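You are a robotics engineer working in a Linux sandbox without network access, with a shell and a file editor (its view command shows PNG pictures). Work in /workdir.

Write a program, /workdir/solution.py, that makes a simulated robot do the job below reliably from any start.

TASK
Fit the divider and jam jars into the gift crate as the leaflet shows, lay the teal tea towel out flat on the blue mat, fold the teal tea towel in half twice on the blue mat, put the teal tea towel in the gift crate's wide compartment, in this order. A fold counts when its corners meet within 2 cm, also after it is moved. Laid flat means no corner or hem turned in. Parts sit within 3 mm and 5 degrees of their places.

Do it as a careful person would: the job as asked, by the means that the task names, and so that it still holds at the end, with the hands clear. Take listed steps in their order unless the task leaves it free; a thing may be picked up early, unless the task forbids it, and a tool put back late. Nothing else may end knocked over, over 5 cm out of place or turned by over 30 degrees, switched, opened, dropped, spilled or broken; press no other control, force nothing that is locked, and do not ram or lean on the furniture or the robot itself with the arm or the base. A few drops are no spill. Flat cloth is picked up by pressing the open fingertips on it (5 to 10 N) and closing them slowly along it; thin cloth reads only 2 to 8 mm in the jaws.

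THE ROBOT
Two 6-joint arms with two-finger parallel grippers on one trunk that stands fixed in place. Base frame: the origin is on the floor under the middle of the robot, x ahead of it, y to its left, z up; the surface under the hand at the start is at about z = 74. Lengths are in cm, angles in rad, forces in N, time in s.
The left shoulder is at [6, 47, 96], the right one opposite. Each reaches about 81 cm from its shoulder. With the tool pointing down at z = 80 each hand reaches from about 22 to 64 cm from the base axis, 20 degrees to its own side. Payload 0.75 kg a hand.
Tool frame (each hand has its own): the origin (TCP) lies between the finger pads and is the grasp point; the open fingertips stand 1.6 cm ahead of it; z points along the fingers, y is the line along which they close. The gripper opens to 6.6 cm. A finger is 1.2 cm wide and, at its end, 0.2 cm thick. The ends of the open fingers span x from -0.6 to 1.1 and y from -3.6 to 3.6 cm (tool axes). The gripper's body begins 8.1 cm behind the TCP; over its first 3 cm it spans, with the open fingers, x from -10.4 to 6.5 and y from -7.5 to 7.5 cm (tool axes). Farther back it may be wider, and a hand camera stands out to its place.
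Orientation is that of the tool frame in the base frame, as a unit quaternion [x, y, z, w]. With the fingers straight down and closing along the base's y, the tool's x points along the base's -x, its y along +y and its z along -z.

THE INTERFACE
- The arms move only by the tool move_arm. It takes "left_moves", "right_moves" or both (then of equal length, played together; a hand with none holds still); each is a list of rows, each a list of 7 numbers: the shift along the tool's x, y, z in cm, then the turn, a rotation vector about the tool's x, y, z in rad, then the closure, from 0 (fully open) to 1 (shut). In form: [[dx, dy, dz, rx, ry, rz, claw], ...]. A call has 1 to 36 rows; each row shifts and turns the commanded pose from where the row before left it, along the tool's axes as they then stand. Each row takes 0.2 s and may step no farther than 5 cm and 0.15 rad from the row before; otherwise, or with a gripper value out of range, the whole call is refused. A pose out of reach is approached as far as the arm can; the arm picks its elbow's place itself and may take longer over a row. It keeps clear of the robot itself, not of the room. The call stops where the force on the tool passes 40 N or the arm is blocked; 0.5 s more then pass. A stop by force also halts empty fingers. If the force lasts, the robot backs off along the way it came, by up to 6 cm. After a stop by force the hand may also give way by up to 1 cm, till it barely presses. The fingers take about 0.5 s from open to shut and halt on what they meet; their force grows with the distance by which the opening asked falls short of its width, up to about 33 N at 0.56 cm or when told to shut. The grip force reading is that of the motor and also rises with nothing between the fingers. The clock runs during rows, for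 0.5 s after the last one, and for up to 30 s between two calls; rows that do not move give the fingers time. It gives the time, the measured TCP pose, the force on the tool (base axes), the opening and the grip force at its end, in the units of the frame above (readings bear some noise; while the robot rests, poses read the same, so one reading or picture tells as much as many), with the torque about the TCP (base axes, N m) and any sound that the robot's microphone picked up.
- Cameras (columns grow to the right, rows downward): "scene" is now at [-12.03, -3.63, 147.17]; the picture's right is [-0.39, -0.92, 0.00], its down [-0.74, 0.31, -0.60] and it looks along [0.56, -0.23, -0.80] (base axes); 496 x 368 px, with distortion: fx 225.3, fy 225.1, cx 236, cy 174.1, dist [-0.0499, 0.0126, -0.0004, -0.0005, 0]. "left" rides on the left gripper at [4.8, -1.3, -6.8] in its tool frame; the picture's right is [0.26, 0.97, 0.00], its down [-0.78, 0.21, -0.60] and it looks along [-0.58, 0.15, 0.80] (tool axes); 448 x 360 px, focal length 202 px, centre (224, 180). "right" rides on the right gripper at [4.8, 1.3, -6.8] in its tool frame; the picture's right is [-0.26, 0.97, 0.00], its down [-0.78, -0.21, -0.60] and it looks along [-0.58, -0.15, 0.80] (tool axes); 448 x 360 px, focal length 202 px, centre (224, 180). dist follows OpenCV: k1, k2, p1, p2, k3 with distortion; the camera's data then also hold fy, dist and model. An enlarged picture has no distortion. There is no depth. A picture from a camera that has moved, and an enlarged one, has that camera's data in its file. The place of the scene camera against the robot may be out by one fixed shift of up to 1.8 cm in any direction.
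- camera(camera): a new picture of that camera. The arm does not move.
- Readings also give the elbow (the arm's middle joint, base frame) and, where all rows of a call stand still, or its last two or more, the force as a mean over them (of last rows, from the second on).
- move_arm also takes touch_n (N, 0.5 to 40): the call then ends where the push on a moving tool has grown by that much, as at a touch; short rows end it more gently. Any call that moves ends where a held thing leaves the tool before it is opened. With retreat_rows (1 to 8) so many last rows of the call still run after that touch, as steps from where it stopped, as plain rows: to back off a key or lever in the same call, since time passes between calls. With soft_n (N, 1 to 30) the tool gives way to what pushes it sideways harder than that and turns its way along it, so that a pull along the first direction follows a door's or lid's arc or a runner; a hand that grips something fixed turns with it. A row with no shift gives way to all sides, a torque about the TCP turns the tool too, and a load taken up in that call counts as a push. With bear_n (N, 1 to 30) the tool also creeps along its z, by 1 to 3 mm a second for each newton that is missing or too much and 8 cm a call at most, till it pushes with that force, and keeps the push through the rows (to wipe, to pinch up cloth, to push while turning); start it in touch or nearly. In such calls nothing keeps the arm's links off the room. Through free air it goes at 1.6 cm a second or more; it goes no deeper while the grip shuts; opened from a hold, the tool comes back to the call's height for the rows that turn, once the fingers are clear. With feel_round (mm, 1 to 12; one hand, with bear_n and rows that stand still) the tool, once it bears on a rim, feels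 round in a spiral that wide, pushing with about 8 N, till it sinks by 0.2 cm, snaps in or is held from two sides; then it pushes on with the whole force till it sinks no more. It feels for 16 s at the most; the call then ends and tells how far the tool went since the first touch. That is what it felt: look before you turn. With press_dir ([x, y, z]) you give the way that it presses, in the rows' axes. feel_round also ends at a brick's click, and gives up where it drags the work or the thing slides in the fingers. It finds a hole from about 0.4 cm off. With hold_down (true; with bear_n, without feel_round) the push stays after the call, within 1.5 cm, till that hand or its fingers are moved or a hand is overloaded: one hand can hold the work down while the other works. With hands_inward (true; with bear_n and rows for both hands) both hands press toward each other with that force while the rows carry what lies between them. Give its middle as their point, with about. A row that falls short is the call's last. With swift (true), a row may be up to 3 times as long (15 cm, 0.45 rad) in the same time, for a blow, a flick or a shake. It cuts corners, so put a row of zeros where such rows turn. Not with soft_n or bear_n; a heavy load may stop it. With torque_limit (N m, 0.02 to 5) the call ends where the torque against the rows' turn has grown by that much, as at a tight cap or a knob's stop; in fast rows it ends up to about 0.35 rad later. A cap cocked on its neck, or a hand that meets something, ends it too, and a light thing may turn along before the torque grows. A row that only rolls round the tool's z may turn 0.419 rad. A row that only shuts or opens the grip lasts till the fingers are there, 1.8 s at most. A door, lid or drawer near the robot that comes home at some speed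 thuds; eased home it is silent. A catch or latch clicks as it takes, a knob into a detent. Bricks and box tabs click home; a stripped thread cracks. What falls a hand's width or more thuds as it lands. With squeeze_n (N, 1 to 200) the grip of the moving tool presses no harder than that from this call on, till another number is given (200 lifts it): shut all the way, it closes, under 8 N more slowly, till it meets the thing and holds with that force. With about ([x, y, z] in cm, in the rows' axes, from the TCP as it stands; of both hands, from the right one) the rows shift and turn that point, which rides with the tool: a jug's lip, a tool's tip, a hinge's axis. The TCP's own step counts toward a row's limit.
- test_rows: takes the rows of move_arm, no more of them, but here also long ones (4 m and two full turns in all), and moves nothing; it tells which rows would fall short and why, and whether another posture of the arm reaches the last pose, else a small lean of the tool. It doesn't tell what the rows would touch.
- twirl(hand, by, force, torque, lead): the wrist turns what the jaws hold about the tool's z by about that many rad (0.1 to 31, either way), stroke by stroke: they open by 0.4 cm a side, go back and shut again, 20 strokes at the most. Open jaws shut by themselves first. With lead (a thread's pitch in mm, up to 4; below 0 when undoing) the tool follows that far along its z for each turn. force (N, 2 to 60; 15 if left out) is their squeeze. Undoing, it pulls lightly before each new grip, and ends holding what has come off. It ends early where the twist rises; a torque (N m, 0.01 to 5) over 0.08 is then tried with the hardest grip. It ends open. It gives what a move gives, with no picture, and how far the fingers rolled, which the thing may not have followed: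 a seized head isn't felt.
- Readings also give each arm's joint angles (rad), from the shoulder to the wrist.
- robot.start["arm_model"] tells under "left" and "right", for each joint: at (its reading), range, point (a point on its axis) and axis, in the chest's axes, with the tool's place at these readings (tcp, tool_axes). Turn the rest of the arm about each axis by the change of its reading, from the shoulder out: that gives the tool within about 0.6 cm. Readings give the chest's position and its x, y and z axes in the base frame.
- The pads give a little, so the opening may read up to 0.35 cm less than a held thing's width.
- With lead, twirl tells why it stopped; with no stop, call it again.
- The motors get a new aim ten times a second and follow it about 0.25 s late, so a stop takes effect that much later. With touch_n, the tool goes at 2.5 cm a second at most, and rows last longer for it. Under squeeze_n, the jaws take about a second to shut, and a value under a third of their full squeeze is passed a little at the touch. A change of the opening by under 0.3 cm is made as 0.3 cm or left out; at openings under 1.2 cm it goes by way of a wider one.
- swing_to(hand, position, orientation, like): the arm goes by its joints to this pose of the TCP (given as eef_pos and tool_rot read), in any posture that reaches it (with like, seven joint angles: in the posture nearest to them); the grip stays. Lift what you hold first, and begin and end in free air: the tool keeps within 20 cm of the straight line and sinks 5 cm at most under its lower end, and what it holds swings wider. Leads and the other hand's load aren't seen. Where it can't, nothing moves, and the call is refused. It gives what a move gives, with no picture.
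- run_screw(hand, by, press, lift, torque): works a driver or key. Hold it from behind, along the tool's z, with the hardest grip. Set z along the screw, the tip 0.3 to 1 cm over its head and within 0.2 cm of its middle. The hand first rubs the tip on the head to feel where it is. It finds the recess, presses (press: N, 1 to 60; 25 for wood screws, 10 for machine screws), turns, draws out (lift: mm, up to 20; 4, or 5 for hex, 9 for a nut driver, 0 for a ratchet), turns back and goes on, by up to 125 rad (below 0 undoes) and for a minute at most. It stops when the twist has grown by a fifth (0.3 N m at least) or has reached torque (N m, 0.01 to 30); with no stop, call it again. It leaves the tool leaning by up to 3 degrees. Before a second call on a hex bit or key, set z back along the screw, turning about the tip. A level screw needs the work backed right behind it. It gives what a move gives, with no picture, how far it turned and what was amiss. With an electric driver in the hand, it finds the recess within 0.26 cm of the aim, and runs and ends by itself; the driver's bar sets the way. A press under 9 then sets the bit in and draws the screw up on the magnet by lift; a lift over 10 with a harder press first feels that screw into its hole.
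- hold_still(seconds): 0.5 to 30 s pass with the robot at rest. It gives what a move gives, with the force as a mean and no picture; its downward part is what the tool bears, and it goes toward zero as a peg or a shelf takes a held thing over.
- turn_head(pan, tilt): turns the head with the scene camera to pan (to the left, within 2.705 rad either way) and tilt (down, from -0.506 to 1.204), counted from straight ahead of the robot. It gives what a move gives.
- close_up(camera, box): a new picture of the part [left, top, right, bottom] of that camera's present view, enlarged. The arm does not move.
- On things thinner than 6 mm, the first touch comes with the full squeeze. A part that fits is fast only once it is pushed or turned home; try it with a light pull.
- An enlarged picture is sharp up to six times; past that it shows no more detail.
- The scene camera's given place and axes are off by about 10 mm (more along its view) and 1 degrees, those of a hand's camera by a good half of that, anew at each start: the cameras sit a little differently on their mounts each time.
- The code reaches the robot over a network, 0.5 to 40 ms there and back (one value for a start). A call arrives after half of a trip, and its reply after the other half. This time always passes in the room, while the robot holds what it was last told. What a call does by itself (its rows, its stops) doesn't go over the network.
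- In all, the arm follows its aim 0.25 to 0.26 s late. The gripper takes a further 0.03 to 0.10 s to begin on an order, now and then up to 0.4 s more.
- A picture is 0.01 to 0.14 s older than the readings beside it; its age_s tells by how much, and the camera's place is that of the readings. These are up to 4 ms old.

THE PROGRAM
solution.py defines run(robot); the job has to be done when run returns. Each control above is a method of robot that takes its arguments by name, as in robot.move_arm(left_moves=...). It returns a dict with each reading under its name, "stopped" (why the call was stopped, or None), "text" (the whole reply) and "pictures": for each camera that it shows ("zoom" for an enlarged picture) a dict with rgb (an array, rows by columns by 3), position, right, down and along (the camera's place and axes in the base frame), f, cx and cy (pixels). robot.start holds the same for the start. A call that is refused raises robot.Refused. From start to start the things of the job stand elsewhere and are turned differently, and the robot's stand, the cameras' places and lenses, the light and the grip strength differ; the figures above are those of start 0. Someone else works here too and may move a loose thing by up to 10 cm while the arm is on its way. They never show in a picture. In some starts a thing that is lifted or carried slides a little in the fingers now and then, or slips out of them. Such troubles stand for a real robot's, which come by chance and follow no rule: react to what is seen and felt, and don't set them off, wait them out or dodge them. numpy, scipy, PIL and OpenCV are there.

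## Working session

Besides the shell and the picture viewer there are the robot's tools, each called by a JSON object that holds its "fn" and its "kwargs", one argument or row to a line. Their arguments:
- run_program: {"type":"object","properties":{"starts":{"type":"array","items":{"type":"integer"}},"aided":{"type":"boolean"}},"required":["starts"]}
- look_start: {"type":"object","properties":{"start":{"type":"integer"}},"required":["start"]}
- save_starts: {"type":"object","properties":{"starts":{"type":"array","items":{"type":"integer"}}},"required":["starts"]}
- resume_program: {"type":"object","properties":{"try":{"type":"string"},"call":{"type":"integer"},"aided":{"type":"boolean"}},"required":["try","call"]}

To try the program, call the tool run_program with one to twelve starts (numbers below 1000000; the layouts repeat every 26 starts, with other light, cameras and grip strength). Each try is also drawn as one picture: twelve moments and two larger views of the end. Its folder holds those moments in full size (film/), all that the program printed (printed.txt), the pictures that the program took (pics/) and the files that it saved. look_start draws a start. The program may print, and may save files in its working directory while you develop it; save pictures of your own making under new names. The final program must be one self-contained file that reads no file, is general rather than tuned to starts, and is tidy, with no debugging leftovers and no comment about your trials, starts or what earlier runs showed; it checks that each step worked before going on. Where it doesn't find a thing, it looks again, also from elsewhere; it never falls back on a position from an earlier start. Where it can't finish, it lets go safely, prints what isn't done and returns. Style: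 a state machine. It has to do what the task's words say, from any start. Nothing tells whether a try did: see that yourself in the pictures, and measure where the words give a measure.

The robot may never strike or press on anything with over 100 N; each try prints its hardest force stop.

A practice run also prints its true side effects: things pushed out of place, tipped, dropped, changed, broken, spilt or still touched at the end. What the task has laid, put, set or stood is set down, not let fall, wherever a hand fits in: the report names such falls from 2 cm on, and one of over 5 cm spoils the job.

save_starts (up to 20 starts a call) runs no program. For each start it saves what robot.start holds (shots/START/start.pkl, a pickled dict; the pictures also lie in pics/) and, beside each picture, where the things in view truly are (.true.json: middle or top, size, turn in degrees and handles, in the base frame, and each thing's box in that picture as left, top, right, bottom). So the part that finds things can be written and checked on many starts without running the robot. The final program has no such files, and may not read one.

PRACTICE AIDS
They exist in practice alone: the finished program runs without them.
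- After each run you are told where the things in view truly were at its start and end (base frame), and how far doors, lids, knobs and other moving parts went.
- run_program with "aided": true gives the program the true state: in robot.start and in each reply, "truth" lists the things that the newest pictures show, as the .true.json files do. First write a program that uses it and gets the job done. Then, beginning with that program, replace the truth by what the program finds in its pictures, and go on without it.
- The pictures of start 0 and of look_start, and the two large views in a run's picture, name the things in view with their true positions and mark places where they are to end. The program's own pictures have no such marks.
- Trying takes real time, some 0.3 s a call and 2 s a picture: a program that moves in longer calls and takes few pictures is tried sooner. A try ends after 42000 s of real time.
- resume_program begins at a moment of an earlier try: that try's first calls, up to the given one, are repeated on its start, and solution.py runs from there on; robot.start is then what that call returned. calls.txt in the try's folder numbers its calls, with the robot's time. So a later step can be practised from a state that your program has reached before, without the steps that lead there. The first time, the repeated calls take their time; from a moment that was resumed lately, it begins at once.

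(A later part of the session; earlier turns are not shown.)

```bash
cd /workdir && cat src/20_vision.py src/30_rig.py; cat dev/tw.py dev/e52.py dev/logwrap.py dev/mk.sh
```

```text
# ---------------------------------------------------------------- pictures

class View:
    """A picture without distortion and the pose of the camera that took it (axes: right, down, along)."""

    def __init__(self, picture, pose=None):
        self.rgb = picture["rgb"].astype(np.float32)
        self.f, self.centre = picture["f"], np.array([picture["cx"], picture["cy"]], float)
        axes = np.array([picture["right"], picture["down"], picture["along"]], float).T
        self.given = Pose(picture["position"], Rotation.from_matrix(axes).as_matrix())
        self.pose = pose or self.given
        self.clear = np.ones(self.rgb.shape[:2], np.float32)

    def project(self, points, pose=None):
        p = (pose or self.pose).inv()(points)
        return self.centre + self.f * p[..., :2] / np.maximum(p[..., 2:], 0.1)

    def rays(self, pixels):
        """Directions in the camera's own axes."""
        p = (np.asarray(pixels, float) - self.centre) / self.f
        return np.concatenate([p, np.ones_like(p[..., :1])], axis=-1)

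    def onto(self, pixels, z=TABLE_Z, pose=None):
        """Where these pixels lie on the level plane at height z."""
        pose = pose or self.pose
        d = self.rays(pixels) @ pose.R.T
        return pose.p[:2] + d[..., :2] * (z - pose.p[2]) / np.minimum(d[..., 2:], -0.02)

    def sample(self, image, pixels):
        pixels = np.asarray(pixels, np.float32)
        flat = pixels.reshape(-1, pixels.shape[-2] if pixels.ndim > 2 else 1, 2)
        values = cv2.remap(image, flat[..., 0], flat[..., 1], cv2.INTER_LINEAR)
        return values.reshape(pixels.shape[:-1] + image.shape[2:])

    def hide(self, points):
        """Marks as hidden what the convex body with these corners covers."""
        depth = self.pose.inv()(points)[:, 2] - 0.5
        cuts = [a + (b - a) * da / (da - db) for a, da in zip(points, depth) for b, db in zip(points, depth) if da > 0 > db]
        if depth.max() > 0:
            corners = self.project(np.array([*points[depth > 0], *cuts]))
            cv2.fillConvexPoly(self.clear, cv2.convexHull(corners.astype(np.int32)), 0)

    def sees(self, pixels):
        return self.sample(self.clear, pixels) > 0.99


def plan_points(centre, half, pitch):
    """The points of a raster that covers centre ± half; its first axis runs along x."""
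    axes = [c + np.arange(-h, h + pitch / 2, pitch) for c, h in zip(centre, half)]
    return np.stack(np.meshgrid(*axes, indexing="ij"), axis=-1)


def disc(radius):
    return cv2.getStructuringElement(cv2.MORPH_ELLIPSE, (2 * int(radius) + 1,) * 2)


def opened(mask, radius):
    return cv2.morphologyEx(mask.astype(np.uint8), cv2.MORPH_OPEN, disc(radius)) > 0


def closed(mask, radius):
    return cv2.morphologyEx(mask.astype(np.uint8), cv2.MORPH_CLOSE, disc(radius)) > 0


# ---------------------------------------------------------------- the mat, whose grid calibrates cameras and arms

MAT_HALF = np.array([21.0, 26.0])
GRID = 2.0


def is_blue(rgb):
    r, g, b = np.moveaxis(cv2.GaussianBlur(rgb, (0, 0), 1.5), -1, 0)
    return (b - g > 0.13 * b) & (b > 60) & (g > 0.98 * r)


def is_pale(rgb):
    return (np.ptp(rgb, axis=-1) < 0.25 * rgb.max(axis=-1)) & (rgb[..., 1] > 90)


def find_mat(view):
    """The mat's middle: the place where its outline holds the most blue and the least bare table."""
    pitch = 0.5
    points = plan_points((45.0, 0.0), MAT_HALF + 25, pitch)
    top = view.sample(view.rgb, view.project(at(points, TABLE_Z)))
    blue = is_blue(top)
    votes = blue.astype(np.float32) - opened(is_pale(top) & ~blue, 1.5 / pitch)
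    score = cv2.boxFilter(votes, -1, tuple((2 * MAT_HALF[::-1] / pitch + 1).astype(int)),
                          borderType=cv2.BORDER_CONSTANT)
    return points[np.unravel_index(score.argmax(), score.shape)] if score.max() > 0.15 else None


def mat_cell(views, mat):
    """The shift by whole grid cells that puts the mat's outline where these views show it."""
    normals = np.repeat([[1, 0], [-1, 0], [0, 1], [0, -1]], 50, axis=0)
    outline = mat + MAT_HALF * (normals + np.abs(normals[:, ::-1]) * np.tile(np.linspace(-1, 1, 50), 4)[:, None])
    shifts = plan_points((0, 0), (4 * GRID,) * 2, GRID).reshape(-1, 2)
    score = np.zeros(len(shifts))
    for view in views:
        blue, pale = (mask.astype(np.float32) for mask in (is_blue(view.rgb), is_pale(view.rgb)))
        inner, outer = (view.project(at(outline + shifts[:, None] + d * normals, TABLE_Z)) for d in (-0.8, 0.8))
        score += np.sum(view.sample(blue, inner) * view.sample(pale, outer) - view.sample(blue, outer), axis=1)
    return shifts[score.argmax()]


def grid_points(view, mat):
    """Pixels on the mat's lines, the axis (0 or 1) that each one fixes, and a pixel's size along that axis."""
    blue = ndimage.binary_erosion(closed(is_blue(view.rgb), 3), iterations=3)
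    grey = view.rgb[..., 0] + view.rgb[..., 1]
    xx, xy, yy = (ndimage.gaussian_filter(grey, 1.1, order=o) for o in ((0, 2), (1, 1), (2, 0)))
    ridge = np.maximum(np.hypot((xx - yy) / 2, xy) - (xx + yy) / 2, 0) * blue
    line = blue & (ridge > np.percentile(ridge[blue], 85)) if blue.any() else blue
    angle = np.arctan2(*(cv2.GaussianBlur(t * ridge, (0, 0), 1.5)[line] for t in (-2 * xy, yy - xx))) / 2
    pixels, normal = np.argwhere(line)[:, ::-1].astype(float), along(angle).T
    points = view.onto(pixels)
    way = np.abs(unit(view.onto(pixels + across(normal.T).T) - points))
    axis = way.argmin(axis=1)
    size = np.abs(view.onto(pixels + normal) - points)[np.arange(len(axis)), axis]
    keep = (way.max(axis=1) > 0.92) & (size < 0.33) & np.all(np.abs(points - mat) < MAT_HALF + 1, axis=1)
    return pixels[keep][::2], axis[keep][::2], size[keep][::2]


def fit_grid(view, mat):
    """The camera's pose from the mat's lines, taken in the grid cell nearest to view.pose; None if they don't show."""
    pixels, axis, size = grid_points(view, mat)
    if len(pixels) < 300:
        return None

    def off_line(pose, use):
        value = view.onto(pixels[use], pose=pose)[np.arange(use.sum()), axis[use]] - (mat + MAT_HALF)[axis[use]]
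        return (value + GRID / 2) % GRID - GRID / 2

    points = view.onto(pixels)
    radius = max((np.linalg.norm(points - seed, axis=1) for seed in points[::20]), key=lambda r: (r < 4).sum())
    phase = [np.angle(np.exp(2j * np.pi / GRID * off_line(view.pose, (radius < 4) & (axis == k))).sum())
             for k in (0, 1)]
    start, x = view.pose.shifted(at(phase, 0) * -GRID / (2 * np.pi)), np.zeros(6)
    for reach in (4, 6, 9, 13, 19, 28, 70):
        use = radius < reach
        fit = least_squares(lambda x: np.r_[off_line(start.nudged(x), use) / np.hypot(size[use], 0.03),
                                            x[:3] / 0.02, x[3:] / 0.5], x, loss="cauchy", f_scale=1.5, max_nfev=12)
        x = fit.x
    if np.mean(np.abs(fit.fun) < 1.2) < 0.7:
        return None
    pose = start.nudged(x)
    return pose.shifted(at(GRID * np.round((view.pose.p - pose.p) / GRID), 0))


def fit_arm(arm, given_mount, shots):
    """Sets the arm's joint offsets, base shift and camera mount from (joints, reading, camera pose) of some views."""
    spread = np.repeat([0.006, 0.04, 2.0, 0.008, 0.5], 3)

    def misfit(x):
        arm.offsets, arm.base, arm.mount = x[:6], x[6:9], given_mount.nudged(x[9:])
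        errors = [seen.offset_from(arm.true_pose(q, reading) @ arm.mount) for q, reading, seen in shots]
        return np.r_[(np.array(errors) / np.repeat([0.002, 0.05], 3)).ravel(), x / spread]

    spread[0], spread[8] = 0.025, 0.15
    return np.median(np.abs(misfit(least_squares(misfit, np.zeros(15), loss="soft_l1", x_scale=spread).x)))


# ---------------------------------------------------------------- the robot with its cameras

FINGER = np.array([[-0.7, 0.0, 1.7], [1.0, 0.0, 1.7], [-0.7, 0.4, 1.7], [1.6, 0.0, -3], [1.6, 4.0, -3],
                   [-1.5, 0.0, -5.5], [-1.5, 1.0, -8], [-1.5, 6, -8], [1.6, 0.0, -5.5], [1.6, 5, -5.5]])

TRUNK_FRONT, TRUNK_TOP = 18.3, 83.5


class Rig(Body):
    """The robot in a frame that is tied to the mat; the head stays still once the mat is found."""

    def __init__(self, robot):
        super().__init__(robot)
        self.mat = self.scene = None

    def park(self, *arms, opening=None):
        routes = {}
        for arm in arms or self.arms:
            side = np.sign(arm.shoulder[1])
            rest = arm.reach(np.array([30.0, 58.0 * side, TABLE_Z + 30]), 0.45 * side)
            routes[arm] = [arm.reach(at(arm.tip, max(arm.tip[2], TABLE_Z + 14)), arm.yaw) or arm.pose, rest]
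        self.move(routes, opening=opening)

    def look(self, arm):
        view = View(self.robot.camera(camera=arm.side)["pictures"][arm.side], arm.mount and arm.pose @ arm.mount)
        for side in (-1, 1):
            view.hide(arm.pose((FINGER + [0, arm.width / 2, 0]) * [1, side, 1]))
        return view

    def survey(self, centre, half, z=(TABLE_Z, TABLE_Z)):
        """An enlarged scene picture of the box over centre ± half."""
        corners = np.array([at(np.add(centre, np.multiply(half, s)), h)
                            for s in ((-1, -1), (-1, 1), (1, 1), (1, -1)) for h in z])
        pixels = self.scene.project(corners)
        middle, size = (pixels.max(axis=0) + pixels.min(axis=0)) / 2, np.array(self.scene.rgb.shape[1::-1])
        half_box = size * min(0.5, (np.ptp(pixels, axis=0) / size).max() / 2)
        middle = np.clip(middle, half_box, size - half_box)
        box = [int(v) for v in (*middle - half_box, *middle + half_box)]
        view = View(self.robot.close_up(camera="scene", box=box)["pictures"]["zoom"], self.scene.pose)
        view.hide(np.array([[x, y, TRUNK_TOP] for x in (0, TRUNK_FRONT) for y in (-65, 65)]))
        return view

    def aim_head(self, pan):
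        """Turns the head to the table, finds the mat and calibrates the scene camera on it."""
        self.note(self.robot.turn_head(pan=pan, tilt=0.9))
        self.scene = View(self.robot.camera(camera="scene")["pictures"]["scene"])
        mat = find_mat(self.scene)
        view = None if mat is None else self.survey(mat, MAT_HALF + 3)
        pose = view and fit_grid(view, mat)
        if pose is None:
            raise Retry("the mat is not in view")
        view.pose = pose
        self.mat = mat + mat_cell([view], mat)
        self.scene.pose = pose

    def calibrate(self, arm):
        """Finds the arm's joint offsets and its camera's mount from views of the mat in several postures."""
        side = np.sign(arm.shoulder[1])
        spots = [(-20, 4, 28, 0.8, 0.0), (-8, 2, 20, 0.0, 0.0), (-2, 0, 14, 0.7, 0.0), (4, 0, 10, 1.5, 0.15),
                 (-10, -6, 13, 2.6, 0.0), (6, 2, 12, 0.6, -0.2), (-10, -4, 9, -0.3, 0.2), (-6, -4, 14, -1.1, 0.0),
                 (-2, 0, 10, -1.9, -0.15)]
        shots, views = [], []
        for x, y, height, roll, lean in spots:
            xy = self.mat + [x, y - (10 if side < 0 else 0)]
            way = unit(xy - arm.shoulder[:2])
            xy = arm.shoulder[:2] + way * min(dist(xy, arm.shoulder[:2]), 63.0)
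            self.go(arm, arm.reach(at(xy, TABLE_Z + height), heading(way) + side * roll, lean * across(way)),
                    opening=FULL_OPENING)
            view = self.look(arm)
            view.pose = fit_grid(view, self.mat)
            if view.pose:
                views.append(view)
                shots.append((arm.q, arm.reading, view.pose))
                misfit = fit_arm(arm, arm.reading.inv() @ view.given, shots)
                self.note(self.reply)
        if len(shots) < 4 or misfit > 1.5:
            raise Retry(f"the {arm.side} hand could not be calibrated")
        arm.base = arm.base + at(-mat_cell(views, self.mat), 0)
        self.note(self.reply)
        dbg('cal', len(shots), round(misfit, 2))  # DBG

    def recentre(self):
        """Moves the frame from the mat's roughly known place to where the arms' own readings put it."""
        shift = at(np.mean([arm.base for arm in self.arms], axis=0), 0)
        self.mat, self.scene.pose = self.mat - shift[:2], self.scene.pose.shifted(-shift)
        for arm in self.arms:
            arm.base, arm.goal = arm.base - shift, arm.goal.shifted(-shift)
        self.note(self.reply)
def truth_towel(g):
    t=g.robot.thing('towel'); return t and np.array(t['own_corners'])
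def dbg_towel(g,tag,pic=True):
    if not g.robot.start.get('truth'): return
    if pic: g.survey((45,0),(25,35),(TABLE_Z,TABLE_Z+25*(tag in('hang',))))
    t=g.robot.thing('towel')
    if t: dbg('T',g.robot.n,tag,'w',g.left.width,g.right.width,'top',t['top_z'],'open',t['lies_open'],t['own_corners'])
def boot(robot,cls):
    r=_Log(robot); g=cls(r); g.park(opening=6.6); g.aim_head(-0.05)
    for a in g.arms: g.calibrate(a); g.park(a)
    g.recentre(); g.survey_crate(); return g
def see(g,tag):
    C=g.survey_towel(); dbg_towel(g,tag,False); snap(g,'see%d'%g.robot.n); oc=truth_towel(g)
    P,size=C.rectangle(); Q,_=C.rectangle(TOWEL)
    dbg('  rect',P.p[:2],round(P.yaw,2),size,'flaw %.2f %.2f'%(C.flaw(P,size),C.flaw(Q,TOWEL)),keep=(C.top.astype(np.uint8),C.points[0,0],C.outline,oc)); dbg('  view',keep=(_last[0],g.mat,C.points[[0,-1],[0,-1]],oc))
    name=lambda c:'' if oc is None else '%d/%.1f'%(np.argmin(np.linalg.norm(oc[:,:2]-c.p,axis=1)),np.linalg.norm(oc[:,:2]-c.p,axis=1).min())
    pairs=g.corner_pairs()
    dbg('  pairs',[('%.2f'%s,name(a),name(b)) for s,a,b in pairs[:3]])
    return pairs
def dbg_hand(g,arm,tag=''):
    if not g.robot.start.get('truth'): return
    v=g.survey(arm.tip[:2],(8,8),(TABLE_Z,arm.tip[2]+2)).rgb.astype(np.uint8)
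    h=g.robot.close_up(camera=arm.side,box=[104,50,344,242])['pictures']['zoom']['rgb']
    dbg('  hand',tag,keep=(cv2.resize(v,(330,245)),cv2.resize(h,(305,245))))
def _plain(o):
    if isinstance(o,np.ndarray) or o is None or isinstance(o,(str,int,float,bool,np.generic)): return o
    if isinstance(o,(list,tuple)): return type(o)(map(_plain,o))
    if isinstance(o,dict): return {k:_plain(v) for k,v in o.items() if k!='pictures'}
    return ('@obj',type(o).__name__,{k:('@arm',v.side) if k=='arm' else _plain(v) for k,v in o.__dict__.items() if k not in('robot','arms')})
def _live(o,g=None):
    if isinstance(o,tuple) and o and isinstance(o[0],str) and o[0]=='@arm': return getattr(g,o[1])
    if isinstance(o,tuple) and o and isinstance(o[0],str) and o[0]=='@obj':
        c=globals()[o[1]]; x=c.__new__(c); x.__dict__.update({k:_live(v,g) for k,v in o[2].items()}); return x
    if isinstance(o,(list,tuple)): return type(o)(_live(v,g) for v in o)
    if isinstance(o,dict): return {k:_live(v,g) for k,v in o.items()}
    return o
def snap(g,tag,*extra):
    c,g.cloth=g.cloth,None; _pk.dump((_plain(g),_plain(extra)),open(f'snap_{tag}.pkl','wb')); g.cloth=c; dbg('SNAP',tag,'call',g.robot.n)
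def restore(robot,run,tag,cls):
    s,extra=_pk.load(open(f'/workdir/runs/{run}/snap_{tag}.pkl','rb')); g=_live(s); g.__class__=cls; g.robot=_Log(robot); g.arms=(g.left,g.right)
    g.robot.start=dict(g.robot.start,truth=g.robot.start.get('truth') or [1]); return (g,*_live(extra,g))
def variant():
    p='/workdir/tmp/variant'; n=int(open(p).read()); open(p,'w').write(str(n+1)); dbg('VARIANT',n); return n

_last=[None]; _sv=Rig.survey
def _survey(s,*a,**k):
    v=_sv(s,*a,**k); _last[0]=v; return v
Rig.survey=_survey
def run(robot):
    g=boot(robot,Folder)
    try:
        _,a,b=see(g,'look')[0]; x=np.clip(a.p[0]+1,31,37); goal=np.array([x,np.sqrt(54.5**2-(x-6)**2)-47])
        g.drag_corner(g.left,a,goal)
        pairs=see(g,'look'); _,a,b=min(pairs[:3],key=lambda p:dist(p[1].p,goal)>3)
        plan=g.lay_plan(a,b,g.free_place(),1); dbg('place',g.free_place(),plan and np.array([p[0].cost for p in plan]))
        if not plan: raise Retry('no plan')
        g.lay_out(plan)
        way=-1
        see(g,'flat'); P,size=g.cloth.rectangle(TOWEL)
        cs=g.cloth.corners(); a,b=[min(cs,key=lambda c:dist(c.p,P.p[:2]+way*np.array([16.5,s*22.5]))) for s in (-1,1)]
        plan=g.lay_plan(a,b,g.free_place(),way); dbg('place',plan and np.array([p[0].cost for p in plan]))
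        if not plan: raise Retry('no plan')
        g.lay_out(plan)
        see(g,'flat')
    except Retry as e: print('RETRY',e); dbg('RETRY',e)


import pickle as _pk, time as _tm
np.set_printoptions(precision=2, suppress=True, linewidth=170)
class _Log:
    def __init__(s, robot):
        s.r = robot; s.start = robot.start; s.Refused = robot.Refused; s.f = open('log.pkl', 'wb'); s.n = 0
        s.truth = robot.start.get('truth')
        _pk.dump(('start', {}, s.strip(robot.start), 0), s.f)
    def strip(s, r):
        r = dict(r); r['pictures'] = {c: {k: v for k, v in p.items() if k != 'rgb'} for c, p in r.get('pictures', {}).items()}; return r
    def __getattr__(s, name):
        def f(**k):
            t = _tm.time(); s.n += 1; r = getattr(s.r, name)(**k); s.truth = r.get('truth')
            _pk.dump((name, k, s.strip(r), _tm.time() - t), s.f); s.f.flush(); return r
        return f
    def thing(s, name):
        return next((t for t in s.truth or [] if name in t['name']), None)

def pack(v): return dict(rgb=v.rgb.astype(np.uint8),f=v.f,cx=v.centre[0],cy=v.centre[1],position=v.pose.p,right=v.pose.R[:,0],down=v.pose.R[:,1],along=v.pose.R[:,2],clear=v.clear>0)
_dbg=open('dbg.txt','w'); _keep=open('keep.pkl','wb')
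def dbg(*a,keep=None):
    print(*a,file=_dbg,flush=True)
    if keep: _pk.dump((' '.join(map(str,a)),[pack(k) if isinstance(k,View) else (k.p,k.R) if isinstance(k,Pose) else k for k in keep]),_keep); _keep.flush()
#!/bin/bash
# mk.sh eN [extra files]
cd /workdir; e=$1; shift; cat src/[0-8]*.py dev/logwrap.py "$@" dev/$e.py > solution.py
```

```bash
cd /workdir && wc dev/cl.py && cat dev/cl.py
```

```text
  271  1041 18813 dev/cl.py
perp=across
class X:
    def __init__(s,robot):
        s.r=_Log(robot); s.b=Rig(s.r); s.L,s.R=s.b.arms
        s.L.offsets=np.radians([-0.42,0.06,-0.12,1.51,0.02,1.34]); s.L.base=np.array([-.05,-.08,-.08])
        s.R.offsets=np.radians([-0.02,0.08,-0.07,-0.2,1.18,2.02]); s.R.base=np.array([.36,.09,-.07]); s.b.note(s.b.reply)
        for a in s.b.arms: a.claw=claw_for(a.width) if a.width>1 else 1.; s.b.jump(a,a.pose)
    def home(s): s.b.park()
    def T(s,box=[160,100,330,230]):
        s.r.close_up(camera='scene',box=box); s.t=s.r.thing('towel'); s.c=np.array(s.t['own_corners']); return s.c
    def hand(s,a): s.r.close_up(camera=a.side,box=[84,20,364,244])
def cc(s,tag='',box=[160,100,330,230]):
    s.T(box); t=s.t; print(s.r.n,tag,'w',s.L.width,s.R.width,'top',t['top_z'],t['lies_open'],s.c.tolist()); return s.c[:,:2]
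def tool(arm,tip,yaw,level=True,extra=(0,0)):
    P=arm.reach(np.array(tip,float),yaw,np.array(extra),level)
    if P is None: print('unreachable',arm.side,tip,yaw); raise Retry
    return P
def hover(s,arm,P,opening,h=.9):
    b=s.b; far=dist(arm.pose.p,P.p)>10
    b.go(arm,*([P.shifted([0,0,8])] if far else []),P.shifted([0,0,3]),opening=opening)
    b.go(arm,P.shifted([0,0,h]),step=1); return arm.pose.p-P.p
def cpinch(s,arm,C,d,yaw,w=4,inset=1.4,force=5,travel=None,roll=.015,n=12,lift=2):
    travel=w if travel is None else travel
    G=C+d*(inset+travel); Q=tool(arm,at(G,74.1),yaw,extra=d*roll)
    yo=Q.R[:,1]*np.sign(Q.R[:,1]@at(d,0))
    P=Q.shifted(at(-d*travel,0)+yo*w/2); e=hover(s,arm,P,w)
    k=np.r_[np.zeros(7),np.arange(1,n+1)/n,1,1]
    st=s.b.press(arm,force,[at(Q.p-P.p,0)*t for t in k],w*(1-k)); e1=arm.pose.p-Q.p
    s.b.jump(arm,Q.shifted([0,0,lift])); print(' pinch',arm.side,arm.width,e,e1,arm.pose.p-Q.p,st or '')
    if arm.width<.1: raise Retry
    return G
def smooth(s,arm,out,w=4.5,force=3,n=12,up=5):
    k=np.r_[np.zeros(5),np.arange(1,n+1)/n,1]; p0=arm.pose
    st=s.b.press(arm,force,[at(out,0)*w/2*t for t in k],w*k); e=arm.pose.p-p0.p-at(out,0)*w/2
    s.b.jump(arm,arm.pose.shifted([0,0,up])); print(' smooth',arm.side,e,st or '')
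def pair(s,keys,span,ya,step=2.5):
    """keys: (x,y,h,angle of the line R->L); ya: tool yaws relative to that line"""
    ro={a:[tool(a,at(np.array([x,y])+sg*span/2*along(t),74.1+h),t+ya[a],level=h<3) for x,y,h,t in keys] for a,sg in((s.L,1),(s.R,-1))}
    st=s.b.move(ro,step=step)
    if st: print('STOP',st[:100])
def release(s,outs,w=5,n=8,up=5):
    b=s.b; k=np.arange(1,n+1)/n
    b.send({a:a.rows([a.command.shifted(at(o,0)*w/2*t) for t in k],[claw_for(w*t) for t in k]) for a,o in outs.items()})
    b.move({a:[a.pose.shifted(at(o*.5,1.5)),a.pose.shifted(at(o*.5,up))] for a,o in outs.items()},step=1)
def pair(s,keys,span,ya,step=2.5,lean=.7):
    """keys: (x,y,h,angle of the line R->L,hang 0..1)"""
    ro={a:[tool(a,at(np.array([x,y])+sg*span/2*along(t),74.1+h),t+ya[a]*(1-u),level=h<3,extra=-sg*along(t)*lean*u) for x,y,h,t,u in keys] for a,sg in((s.L,1),(s.R,-1))}
    st=s.b.move(ro,step=step)
    if st: print('STOP',st[:100])
def gather(s,arm,xy,yaw,w=5,force=5,n=14,lift=0,shift=(0,0),w1=0):
    """xy: where the lowest edge of the fingertips bears"""
    Q=tool(arm,at(xy,74.1),yaw); ex=Q.R[:,0]; lo=np.interp(ex[2],[-.06,.06],[1.1,-.6])
    Q=tool(arm,at(xy,74.1)-ex*lo,yaw); e=hover(s,arm,Q,w)
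    k=np.r_[np.zeros(7),np.arange(1,n+1)/n,1,1]
    st=s.b.press(arm,force,[at(shift,0)*t for t in k],w+(w1-w)*k); e1=arm.pose.p-Q.p
    s.b.jump(arm,arm.pose.shifted([0,0,1.2+lift])); print(' gather',arm.side,arm.width,e,e1,round(ex[2],2),st or '')
    return Q
def pr(s,keys,span,step=2.5,**o):
    """keys: (x,y,h,angle of the line R->L,roll: tips trail toward -x of the pair, inward lean)"""
    ro={}
    for a,sg in((s.L,1),(s.R,-1)):
        ro[a]=[tool(a,at(np.array([x,y])+sg*span/2*along(t),74.1+h),t+s.ya[a],level=True,extra=perp(along(t))*roll) for x,y,h,t,roll in keys]
    st=s.b.move(ro,step=step,**o)
    if st: print('STOP',st[:100])
def slip_off(s,arms,out,w=2.5,n=5):
    """open with the lower finger staying put, then draw the fingers off"""
    b=s.b; k=np.arange(1,n+1)/n; rows={}
    for a in arms:
        y=a.command.R[:,1]; y=y*np.sign(y@at(-out,1)); rows[a]=a.rows([a.command.shifted(y*w/2*t) for t in k],[claw_for(w*t) for t in k])
    b.send(rows)
    b.move({a:[a.pose.shifted(at(out*2.5,.8)),a.pose.shifted(at(out*4,3)),a.pose.shifted(at(out*4,8))] for a in arms},step=1)
def midfold(x,far,near,pf,pn,w,Y,xh,half,W=[150,20,370,220],ff=5,fn=5):
    L,R=x.L,x.R; b=x.b; d=unit(pf-pn); yaw=heading(d); c0=x.T()[:,:2]; u=perp(d)
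    gather(x,far,pf,yaw,w,ff); c=x.T()[:,:2]; x.hand(far); print('  along',(c-c0)@u,'across',(c-c0)@d)
    x.adj(c,c0) if hasattr(x,'adj') else 0
    gather(x,near,pn,yaw,w,fn); c=x.T()[:,:2]; x.hand(near); print('  along',(c-c0)@u,'across',(c-c0)@d)
    t=heading(L.tip-R.tip); x.ya={a:wrap(yaw-t) for a in (L,R)}; span=dist(L.tip[:2],R.tip[:2])+.3; mid=(L.tip+R.tip)[:2]/2; H=np.pi/2; h=half-w/2
    print('span',span)
    pr(x,[(*mid,h*.5,t,0),(*(mid*.7+.3*np.array([xh,Y])),h+2,.8*t+.2*H,0),(xh,Y,h+3,H,0),(xh-5,Y,h+2,H,0)],span); cc(x,'hang',W)
    pr(x,[(xh-3,Y,h,H,0),(xh+4,Y,h-4,H,.1),(xh+h*.6,Y,h*.5,H,.3),(xh+h-2,Y,3,H,.5),(xh+h,Y,.8,H,.5)],span,step=1.5); cc(x,'down')
    slip_off(x,(L,R),along(0)); x.home(); return cc(x,'rel')
def solo(x,a,keys,yaw,step=2.5,**o):
    """keys: (xy,h,lean vector)"""
    st=x.b.go(a,*[tool(a,at(np.array(p,float),74.1+h),yaw,level=False,extra=np.array(l,float)) for p,h,l in keys],step=step,**o)
    if st: print('STOP',st[:100])
def profile(L,slack=10,roll=.5):
    """(distance before the end, height, roll)"""
    T=L-2+slack
    return [(T,L+1,0),(T-slack,L-2,.1*roll),((L-2)*.5,(L-2)*.5+.3,.6*roll),(2,2.5,roll),(0,.8,roll)]
def gaps(c):
    return [round(dist(c[i],c[j]),1) for i,j in((0,1),(2,3),(0,3),(1,2),(0,2),(1,3))]
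def fold1(x,inset=1.5,w=5,xe=49,Y=-7,W=[150,20,370,220]):
    b=x.b; L,R=b.arms
    c=cc(x); pl=(c[0]+c[1])/2; pr_=(c[2]+c[3])/2; d=unit(pl-pr_); t=heading(d); u=perp(d)
    gather(x,R,pr_+inset*d,t,w,5); c1=x.T()[:,:2]; x.hand(R); print('  moved',(c1-c)@u,(c1-c)@d)
    pl=(c1[0]+c1[1])/2
    gather(x,L,pl-inset*d,t-np.pi,w,5); c1=x.T()[:,:2]; x.hand(L); print('  moved',(c1-c)@u,(c1-c)@d)
    t=heading(L.tip-R.tip); x.ya={R:0,L:-np.pi}; span=dist(L.tip[:2],R.tip[:2])+.3; mid=(L.tip+R.tip)[:2]/2; H=np.pi/2; h=14.5
    P=profile(h)
    pr(x,[(*mid,h*.5,t,0),(*mid,h+3,t,0),(xe-P[0][0],Y,h+3,H,0)],span); cc(x,'hang',W)
    pr(x,[(xe-s,Y,z,H,r) for s,z,r in P],span,step=1.5); cc(x,'down')
    slip_off(x,(L,R),along(0)); x.home(); c=cc(x,'rel'); print(gaps(c)); return c
def fold2(x,inset=4.5,w=5,force=7,pre=None,lay=-np.pi/2,end=(42,-18),W=[150,20,370,220],slack=10):
    b=x.b; L,R=b.arms
    c=cc(x); hem=c.mean(0); u=unit(c[0]+c[1]-c[2]-c[3]); d=-perp(u); yaw=heading(d); m=hem+inset*d
    if pre:
        gather(x,R,hem+pre*d,yaw,w,force); c1=x.T()[:,:2]; print('  moved',(c1-c)@u,(c1-c)@d)
        x.hand(R); b.grip([R],w,4); b.go(R,R.pose.shifted([0,0,4])); cc(x,"pre")
    gather(x,R,m,yaw,w,force); c1=x.T()[:,:2]; x.hand(R); print('  moved',(c1-c)@u,(c1-c)@d)
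    Z=(0,0); v=along(lay); P=profile(20.5,slack); end=np.array(end,float)
    solo(x,R,[(m,8,Z)],yaw,1.5); cc(x,'8',W)
    y2=lay+np.pi/2
    solo(x,R,[(m,24,Z)],yaw,1.5); solo(x,R,[(end-v*P[0][0],24,Z)],y2); cc(x,'24',W)
    solo(x,R,[(end-v*s,z,-v*r) for s,z,r in P],y2,1.5); cc(x,'down')
    slip_off(x,(R,),v); x.home(); c=cc(x,'rel'); print(gaps(c)); return c
def variant():
    p='/workdir/tmp/variant'; n=int(open(p).read()); open(p,'w').write(str(n+1)); print('VARIANT',n); return n
def strip_frame(c):
    hem=c.mean(0); u=unit(c[0]+c[1]-c[2]-c[3]); return hem,u,-perp(u)
def hang_lay(x,m,yaw,lay=-np.pi/2,end=(40,-22),slack=10,L=20.5,W=[150,20,370,220]):
    R=x.R; Z=(0,0); v=along(lay); P=profile(L,slack); end=np.array(end,float); y2=lay+np.pi/2
    solo(x,R,[(m,24,Z)],yaw,1.5); solo(x,R,[(end-v*P[0][0],24,Z)],y2); cc(x,'24',W)
    solo(x,R,[(end-v*s,z,-v*r) for s,z,r in P],y2,1.5)
    slip_off(x,(R,),v); x.home(); c=cc(x,'rel'); print(gaps(c)); return c
def lower_pose(arm,xy,v,yaw,roll,w,h=0.):
    """tool whose outer (lower) fingertip is at xy, h above the mat, leaning toward v"""
    P=tool(arm,at(xy,74.1+h),yaw,level=True,extra=v*roll); y=P.R[:,1]*np.sign(P.R[:,1]@at(v,1))
    P=tool(arm,at(xy,74.1+h)+y*w/2,yaw,level=True,extra=v*roll)
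    low=min(0,P.R[2,0]*1.1,-P.R[2,0]*.6)
    return P.shifted([0,0,-low+.2*np.sin(roll)]),y
def scoop(x,arm,E,v,yaw,roll=.6,w=5,depth=2.,force=2,back=1.5,trace=None,n=8):
    b=x.b; P,y=lower_pose(arm,E-v*back,v,yaw,roll,w); e=hover(x,arm,P,w,.7)
    path=[np.zeros(3)]*5+[at(v*(back+depth)*t,0) for t in np.arange(1,n+1)/n]
    if trace is not None:
        m=int(np.linalg.norm(trace)/.6); path+=[path[-1]+at(trace*t,0) for t in np.arange(1,m+1)/m]
    st=b.press(arm,force,path,[w]*len(path)); e1=arm.pose.p-P.p-path[-1]; x.hand(arm)
    k=np.arange(1,7)/6
    b.send({arm:arm.rows([arm.command.shifted(-y*w/2*t+UP*.25) for t in k]+[arm.command.shifted(-y*w/2+UP*.25)]*2,[claw_for(w*(1-t)) for t in k]+[1,1])})
    b.jump(arm,arm.pose.shifted([0,0,1.5])); print(' scoop',arm.side,arm.width,e,e1,st or '')
def hang_lay(x,m,yaw,lay=-np.pi/2,end=(40,-25),slack=5,L=20.5,drag=12,hd=1.5,roll=.6,W=[150,20,370,220]):
    R=x.R; Z=(0,0); v=along(lay); P=profile(L,slack,roll); end=np.array(end,float); y2=lay+np.pi/2; e0=end-v*drag
    solo(x,R,[(m,L+3.5,Z)],yaw,1.5); solo(x,R,[(e0-v*P[0][0],L+3.5,Z)],y2); cc(x,'24',W)
    solo(x,R,[(e0-v*s,max(z,hd),-v*r) for s,z,r in P],y2,1.5); print(gaps(cc(x,'down')))
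    solo(x,R,[(end,hd,-v*roll),(end,.8,-v*roll)],y2,1.5); print(gaps(cc(x,'dragged')))
    slip_off(x,(R,),v); x.home(); c=cc(x,'rel'); print(gaps(c)); return c
class Bar:
    def __init__(s,x,stretch=.2):
        s.x=x; L,R=x.L,x.R; s.t=heading(L.tip-R.tip); s.mid=(L.tip+R.tip)/2; F=Pose(s.mid,rot_z(s.t)); s.rel={}
        for a,sg in((L,1),(R,-1)):
            P=F.inv()@a.pose; s.rel[a]=P.shifted([sg*stretch/2,0,-(a.tip[2]-s.mid[2])])
    def go(s,keys,step=2.5):
        """keys: (xy,h,angle,roll: tips toward the left of R->L)"""
        ro={a:[Pose(at(np.array(p,float),74.1+h),rot_z(t)@turn([r,0,0]))@P for p,h,t,r in keys] for a,P in s.rel.items()}
        m={a.side:[round(a.margin(P),2) for P in r] for a,r in ro.items()}
        if min(min(v) for v in m.values())<0: print('margins',m); raise Retry
        st=s.x.b.move(ro,step=step)
        if st: print('STOP',st[:100])
def gather(s,arm,xy,yaw,w=5,force=5,n=14,lift=0,shift=(0,0),w1=0,extra=(0,0),h=.9):
    """xy: where the lowest edge of the fingertips bears"""
    Q=tool(arm,at(xy,74.1),yaw,extra=extra); ex=Q.R[:,0]; lo=np.interp(ex[2],[-.06,.06],[1.1,-.6])
    Q=tool(arm,at(xy,74.1)-ex*lo,yaw,extra=extra); e=hover(s,arm,Q,w,h)
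    k=np.r_[np.zeros(7),np.arange(1,n+1)/n,1,1]
    st=s.b.press(arm,force,[at(shift,0)*t for t in k],w+(w1-w)*k); e1=arm.pose.p-Q.p
    s.b.jump(arm,arm.pose.shifted([0,0,1.2+lift])); print(' gather',arm.side,arm.width,e,e1,round(ex[2],2),st or '')
    return Q
def fold2(x,ic=14.5,ih=2,lift=2,W=[150,20,370,220]):
    b=x.b; L,R=b.arms
    c=x.T()[:,:2]; hem,u,d=strip_frame(c); yaw=heading(d)
    def g(a,p,w,f,**k):
        gather(x,a,p,yaw,w,f,**k); c1=x.T()[:,:2]; print('  moved',(c1-c)@u,(c1-c)@d)
        if 'w1' in k: b.go(a,a.pose.shifted([0,0,4]))
    g(R,hem+ic*d,6.6,3,w1=2.); g(R,hem+ic*d,6.6,2,lift=lift); x.hand(R)
    P=tool(L,at(hem+ih*d,80),yaw,extra=d*.5); b.go(L,P.shifted(at(u*22,8)),P.shifted(at(u*12,0)),P,opening=6.6)
    g(L,hem+ih*d,6.6,2,extra=d*.5); x.hand(L)
    if min(L.width,R.width)<.28: return
    return fold2b(x)
def fold2b(x,W=[150,20,370,220],H=2.1):
    b=x.b; L,R=b.arms
    B=Bar(x); t=B.t; t=H+wrap(t-H); m=B.mid[:2]; h=18.5; P=profile(h,5); e=np.array([33,-10.]); v=along(H-np.pi/2)
    B.go([(m,10,t,0),((34,-6),h+3,t,0),((33,-6),h+3,(t+H)/2,-.1),((38,-7),h+3,H,-.3),(e+v*P[0][0],h+2,H,-.5)]); cc(x,'hang',W)
    B.go([(e+v*s,z,H,-.3-.2*s/P[0][0]) for s,z,r in P],1.5); print(gaps(cc(x,'down')))
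    slip_off(x,(L,R),-v); b.move({a:[a.pose.shifted([0,sg*12,4])] for a,sg in((L,1),(R,-1))}); x.home(); c=cc(x,'rel'); print(gaps(c)); return c
def epinch(s,arm,E,d,yaw,w=5,deep=3,force=3,roll=.03,n=12,lift=1.5):
    """E: point on the edge, d: inward; the inner finger stays `deep` inside while the outer one sweeps in"""
    Q=tool(arm,at(E+d*deep,74.1),yaw,extra=d*roll); yo=Q.R[:,1]*np.sign(Q.R[:,1]@at(d,0))
    P=Q.shifted(at(-d*w,0)+yo*w/2); e=hover(s,arm,P,w)
    k=np.r_[np.zeros(7),np.arange(1,n+1)/n,1,1]
    st=s.b.press(arm,force,[at(Q.p-P.p,0)*t for t in k],w*(1-k)); e1=arm.pose.p-Q.p
    s.b.jump(arm,Q.shifted([0,0,lift])); print(' pinch',arm.side,arm.width,e,e1,st or '')
    return E+d*deep
def flip(x,kind,W=[150,20,370,220],yf=-22):
    b=x.b; L,R=b.arms; Z=(0,0)
    c=cc(x); hem,u,d=strip_frame(c); C=(c[2]+c[3])/2
    if kind=='diag': din=unit(u+d); G=epinch(x,R,C,din,heading(din)-np.pi/2,w=5,deep=3.5); off=(2.5,2.5)
    else: G=epinch(x,R,C+d*kind[0],u,heading(d),w=5,deep=kind[1]); off=(kind[1],kind[0])
    yaw=R.yaw; cc(x,'held'); x.hand(R)
    solo(x,R,[(G+u*1,8,Z),((G[0],yf),23,Z)],yaw,1.5); c=cc(x,'up',W)
    T=(c[0]+c[1])/2; F=np.array([G[0],yf]); u=unit(T+off[1]*d-F); d=-perp(u); T=T+off[1]*d-off[0]*u
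    if kind=='diag': yaw=heading(unit(d-u))+np.pi/2
    solo(x,R,[(F+u*2,20,Z),((F+T)/2,13,-u*.15),(T-u*2,4,-u*.3),(T,1.2,-u*.3)],yaw,1.5); print(gaps(cc(x,'down'))); x.hand(R)
    slip_off(x,(R,),u); x.home(); c=cc(x,'rel'); print(gaps(c)); return c
def epinch(s,arm,E,d,yaw,w=5,deep=3,force=5,dh=.35,n=14,lift=1.5,wmin=1.5):
    """E: point on the edge, d: inward; the inner finger stays `deep` inside, dh above the outer one, which sweeps in"""
    def pose(o):
        r=np.arcsin(dh/max(o,wmin)); return tool(arm,at(E+d*(deep-o/2*np.cos(r)),74.1+o/2*np.sin(r)),yaw,extra=d*r)
    P=pose(w); e=hover(s,arm,P,w); ws=w*(1-np.r_[np.zeros(7),np.arange(1,n+1)/n,1,1]); c0=arm.command
    cm=[Pose(c0.p+Q.p-P.p,Q.R@P.R.T@c0.R) for Q in map(pose,ws)]
    st=s.b.send({arm:arm.rows(cm,[claw_for(o) for o in ws])},bear_n=force,press_dir=(c0.R.T@-UP).tolist()); Q=pose(0); e1=arm.pose.p-Q.p
    s.b.jump(arm,Q.shifted([0,0,lift])); print(' pinch',arm.side,arm.width,e,e1,st or '')
    return E+d*deep
def flip(x,inset=3.5,deep=3,W=[150,20,370,220],yf=-24,hh=22):
    b=x.b; L,R=b.arms; Z=(0,0)
    c=cc(x); hem,u,d=strip_frame(c); C=(c[2]+c[3])/2
    G=epinch(x,R,C+d*inset,u,heading(d),w=deep+2,deep=deep,force=8,dh=.35)
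    yaw=R.yaw
    solo(x,R,[(G+u*1,8,Z),((G[0],yf),hh,Z)],yaw,1.5); c=cc(x,'up',W)
    T=(c[0]+c[1])/2; F=np.array([G[0],yf]); u=unit(T+inset*d-F); d=-perp(u); T=T+inset*d-deep*u; yaw=heading(d)
    solo(x,R,[(F+u*2,hh-3,Z),((F+T)/2,hh*.55,-u*.15)],yaw,1.5); cc(x,'mid',W)
    solo(x,R,[(T-u*2,4,-u*.3),(T,1.2,-u*.5)],yaw,1.5); print(gaps(cc(x,'down'))); x.hand(R)
    slip_off(x,(R,),u); x.home(); c=cc(x,'rel'); print(gaps(c)); return c
def flip(x,inset=3.5,deep=3,force=3,dh=.35,W=[150,20,370,220],yf=14,hh=22):
    b=x.b; L,R=b.arms; Z=(0,0)
    c=cc(x); hem,u,d=strip_frame(c); C=(c[0]+c[1])/2; u=-u
    G=epinch(x,L,C+d*inset,u,heading(d),w=deep+2,deep=deep,force=force,dh=dh); x.hand(L)
    yaw=L.yaw
    solo(x,L,[(G+u*1,8,Z),((G[0],yf),hh,Z)],yaw,1.5); c=cc(x,'up',W)
    T=(c[2]+c[3])/2; F=np.array([G[0],yf]); u=unit(T+inset*d-F); d=perp(u); T=T+inset*d-deep*u; yaw=heading(d)
    solo(x,L,[(F+u*2,hh-3,Z),((F+T)/2,hh*.55,-u*.15)],yaw,1.5); cc(x,'mid',W)
    solo(x,L,[(T-u*2,4,-u*.15),(T,1.2,-u*.2)],yaw,1.5); print(gaps(cc(x,'down'))); x.hand(L)
    slip_off(x,(L,),u); x.home(); c=cc(x,'rel'); print(gaps(c)); return c
def lowflip(x,inset=7,hh=5,deep=3,force=3,dh=.35,W=[130,80,350,245],drag=22):
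    b=x.b; L,R=b.arms; Z=(0,0)
    c=cc(x); hem,u,d=strip_frame(c); C=(c[0]+c[1])/2; u=-u
    G=epinch(x,L,C+d*inset,u,heading(d),w=deep+2,deep=deep,force=force,dh=dh)
    yaw=L.yaw; F=G-u*drag
    solo(x,L,[(F,1.5,Z)],yaw,2.5); c=cc(x,'dragged',W)
    T=(c[2]+c[3])/2; u=unit(T+inset*d-F); d=perp(u); T=T+inset*d-deep*u; yaw=heading(d)
    solo(x,L,[(F+u*1.5,hh*.7,-u*.2),(F+u*5,hh,-u*.5),(F+u*10,hh,-u*.5)],yaw,1.5); cc(x,'turned',W)
    solo(x,L,[((F+T)/2,hh,-u*.5)],yaw,1.5); cc(x,'mid',W)
    solo(x,L,[(T-u*3,hh*.7,-u*.3),(T,1.2,-u*.3)],yaw,1.5); print(gaps(cc(x,'down'))); x.hand(L)
    slip_off(x,(L,),u); x.home(); c=cc(x,'rel'); print(gaps(c)); return c
def lowflip(x,inset=7,hh=5,deep=3,force=3,dh=.35,W=[130,80,350,245],drag=24,lip=2.2,h2=None):
    b=x.b; L,R=b.arms; Z=(0,0); h2=h2 or hh
    c=x.T()[:,:2]; hem,u,d=strip_frame(c); C=(c[0]+c[1])/2; u=-u
    G=epinch(x,L,C+d*inset,u,heading(d),w=deep+2,deep=deep,force=force,dh=dh)
    yaw=L.yaw; F=G-u*drag
    solo(x,L,[(F,1.5,Z)],yaw,2.5); c=x.T()[:,:2]
    T=(c[2]+c[3])/2; u=unit(T+inset*d-F); d=perp(u); T=T+inset*d-lip*u; yaw=heading(d)
    solo(x,L,[(F+u*1.5,hh*.7,-u*.2),(F+u*5,hh,-u*.5),(F+u*15,hh,-u*.5),(T-u*10,h2,-u*.4),(T-u*2,h2,-u*.3)],yaw,1.5)
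    for i in range(5):
        c=x.T()[:,:2]; T=(c[2]+c[3])/2+inset*d-lip*u; rest=(T-L.tip[:2])@u; print('  rest',round(rest,1),x.c.tolist())
        if rest<1.3: break
        solo(x,L,[(T-u*.8,h2,-u*.3)],yaw,1)
    solo(x,L,[(T,1.2,-u*.3)],yaw,1); print(gaps(cc(x,'down'))); x.hand(L)
    slip_off(x,(L,),u); x.home(); c=cc(x,'rel'); print(gaps(c)); return c,u
def carry(x,u,inset=7,deep=3,dh=.7,roll=1.2,W=[130,80,350,245]):
    b=x.b; R=x.R; Z=(0,0); c=x.T()[:,:2]; d=perp(u); C=c.mean(0); C=C+u*((c-C)@u).max()
    G=epinch(x,R,C+d*inset,-u,heading(d),w=deep+2,deep=deep,force=3,dh=dh); x.hand(R); yaw=R.yaw
    solo(x,R,[(G,4,Z),(G-u*3,12,u*roll*.4),(G-u*8,24,u*roll*.5)],yaw,1.5); print(gaps(cc(x,'hang',[150,20,370,220]))); x.hand(R)
    v=along(-.3); E=np.array([52,-14.]); y2=heading(perp(v))
    solo(x,R,[(E-v*22,24,v*roll)],y2,2.5); print(gaps(cc(x,'hang',[150,20,370,220])))
    solo(x,R,[(E-v*20,19,v*roll),(E-v*16,16,v*roll*.8),(E-v*8,10,v*roll*.4),(E-v*2,3,Z),(E,1.2,Z)],y2,1.5); print(gaps(cc(x,'down')))
    slip_off(x,(R,),v); x.home(); c=cc(x,'rel'); print(gaps(c)); return c
def carry2(x,R,off=0,deep=3,dh=.7,force=3,roll=0,W=[130,80,350,245],drag=2):
    b=x.b; Z=(0,0); c=cc(x); u=np.array([0,-1.]); d=perp(u); C=c.mean(0)
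    G=epinch(x,R,C+d*16.7-u*(11-off),-d,heading(-u) if R is x.R else heading(u),w=deep+2.5,deep=deep,force=force,dh=dh); x.hand(R); yaw=R.yaw; print(gaps(cc(x,'held')))
    solo(x,R,[(G,3,Z),(G-d*3,10,Z),(G-d*8,18,Z)],yaw,1.5); print(gaps(cc(x,'hang',[150,20,370,220]))); x.hand(R)
    v=along(.6); E=np.array([50,8.]); y2=yaw+.6; L=16.5-deep
    solo(x,R,[(E-v*(L+drag),18,Z)],y2,2.5)
    solo(x,R,[(E-v*(L+drag),L+1,Z),(E-v*(L-1+drag*.5),L-2.5,Z),(E-v*(L*.5+drag*.5),L*.5,-v*roll*.5),(E-v*2,2.5,-v*roll),(E,1.2,-v*roll)],y2,1.5); print(gaps(cc(x,'down')))
    slip_off(x,(R,),v); x.home(); c=cc(x,'rel'); print(gaps(c)); return c
```

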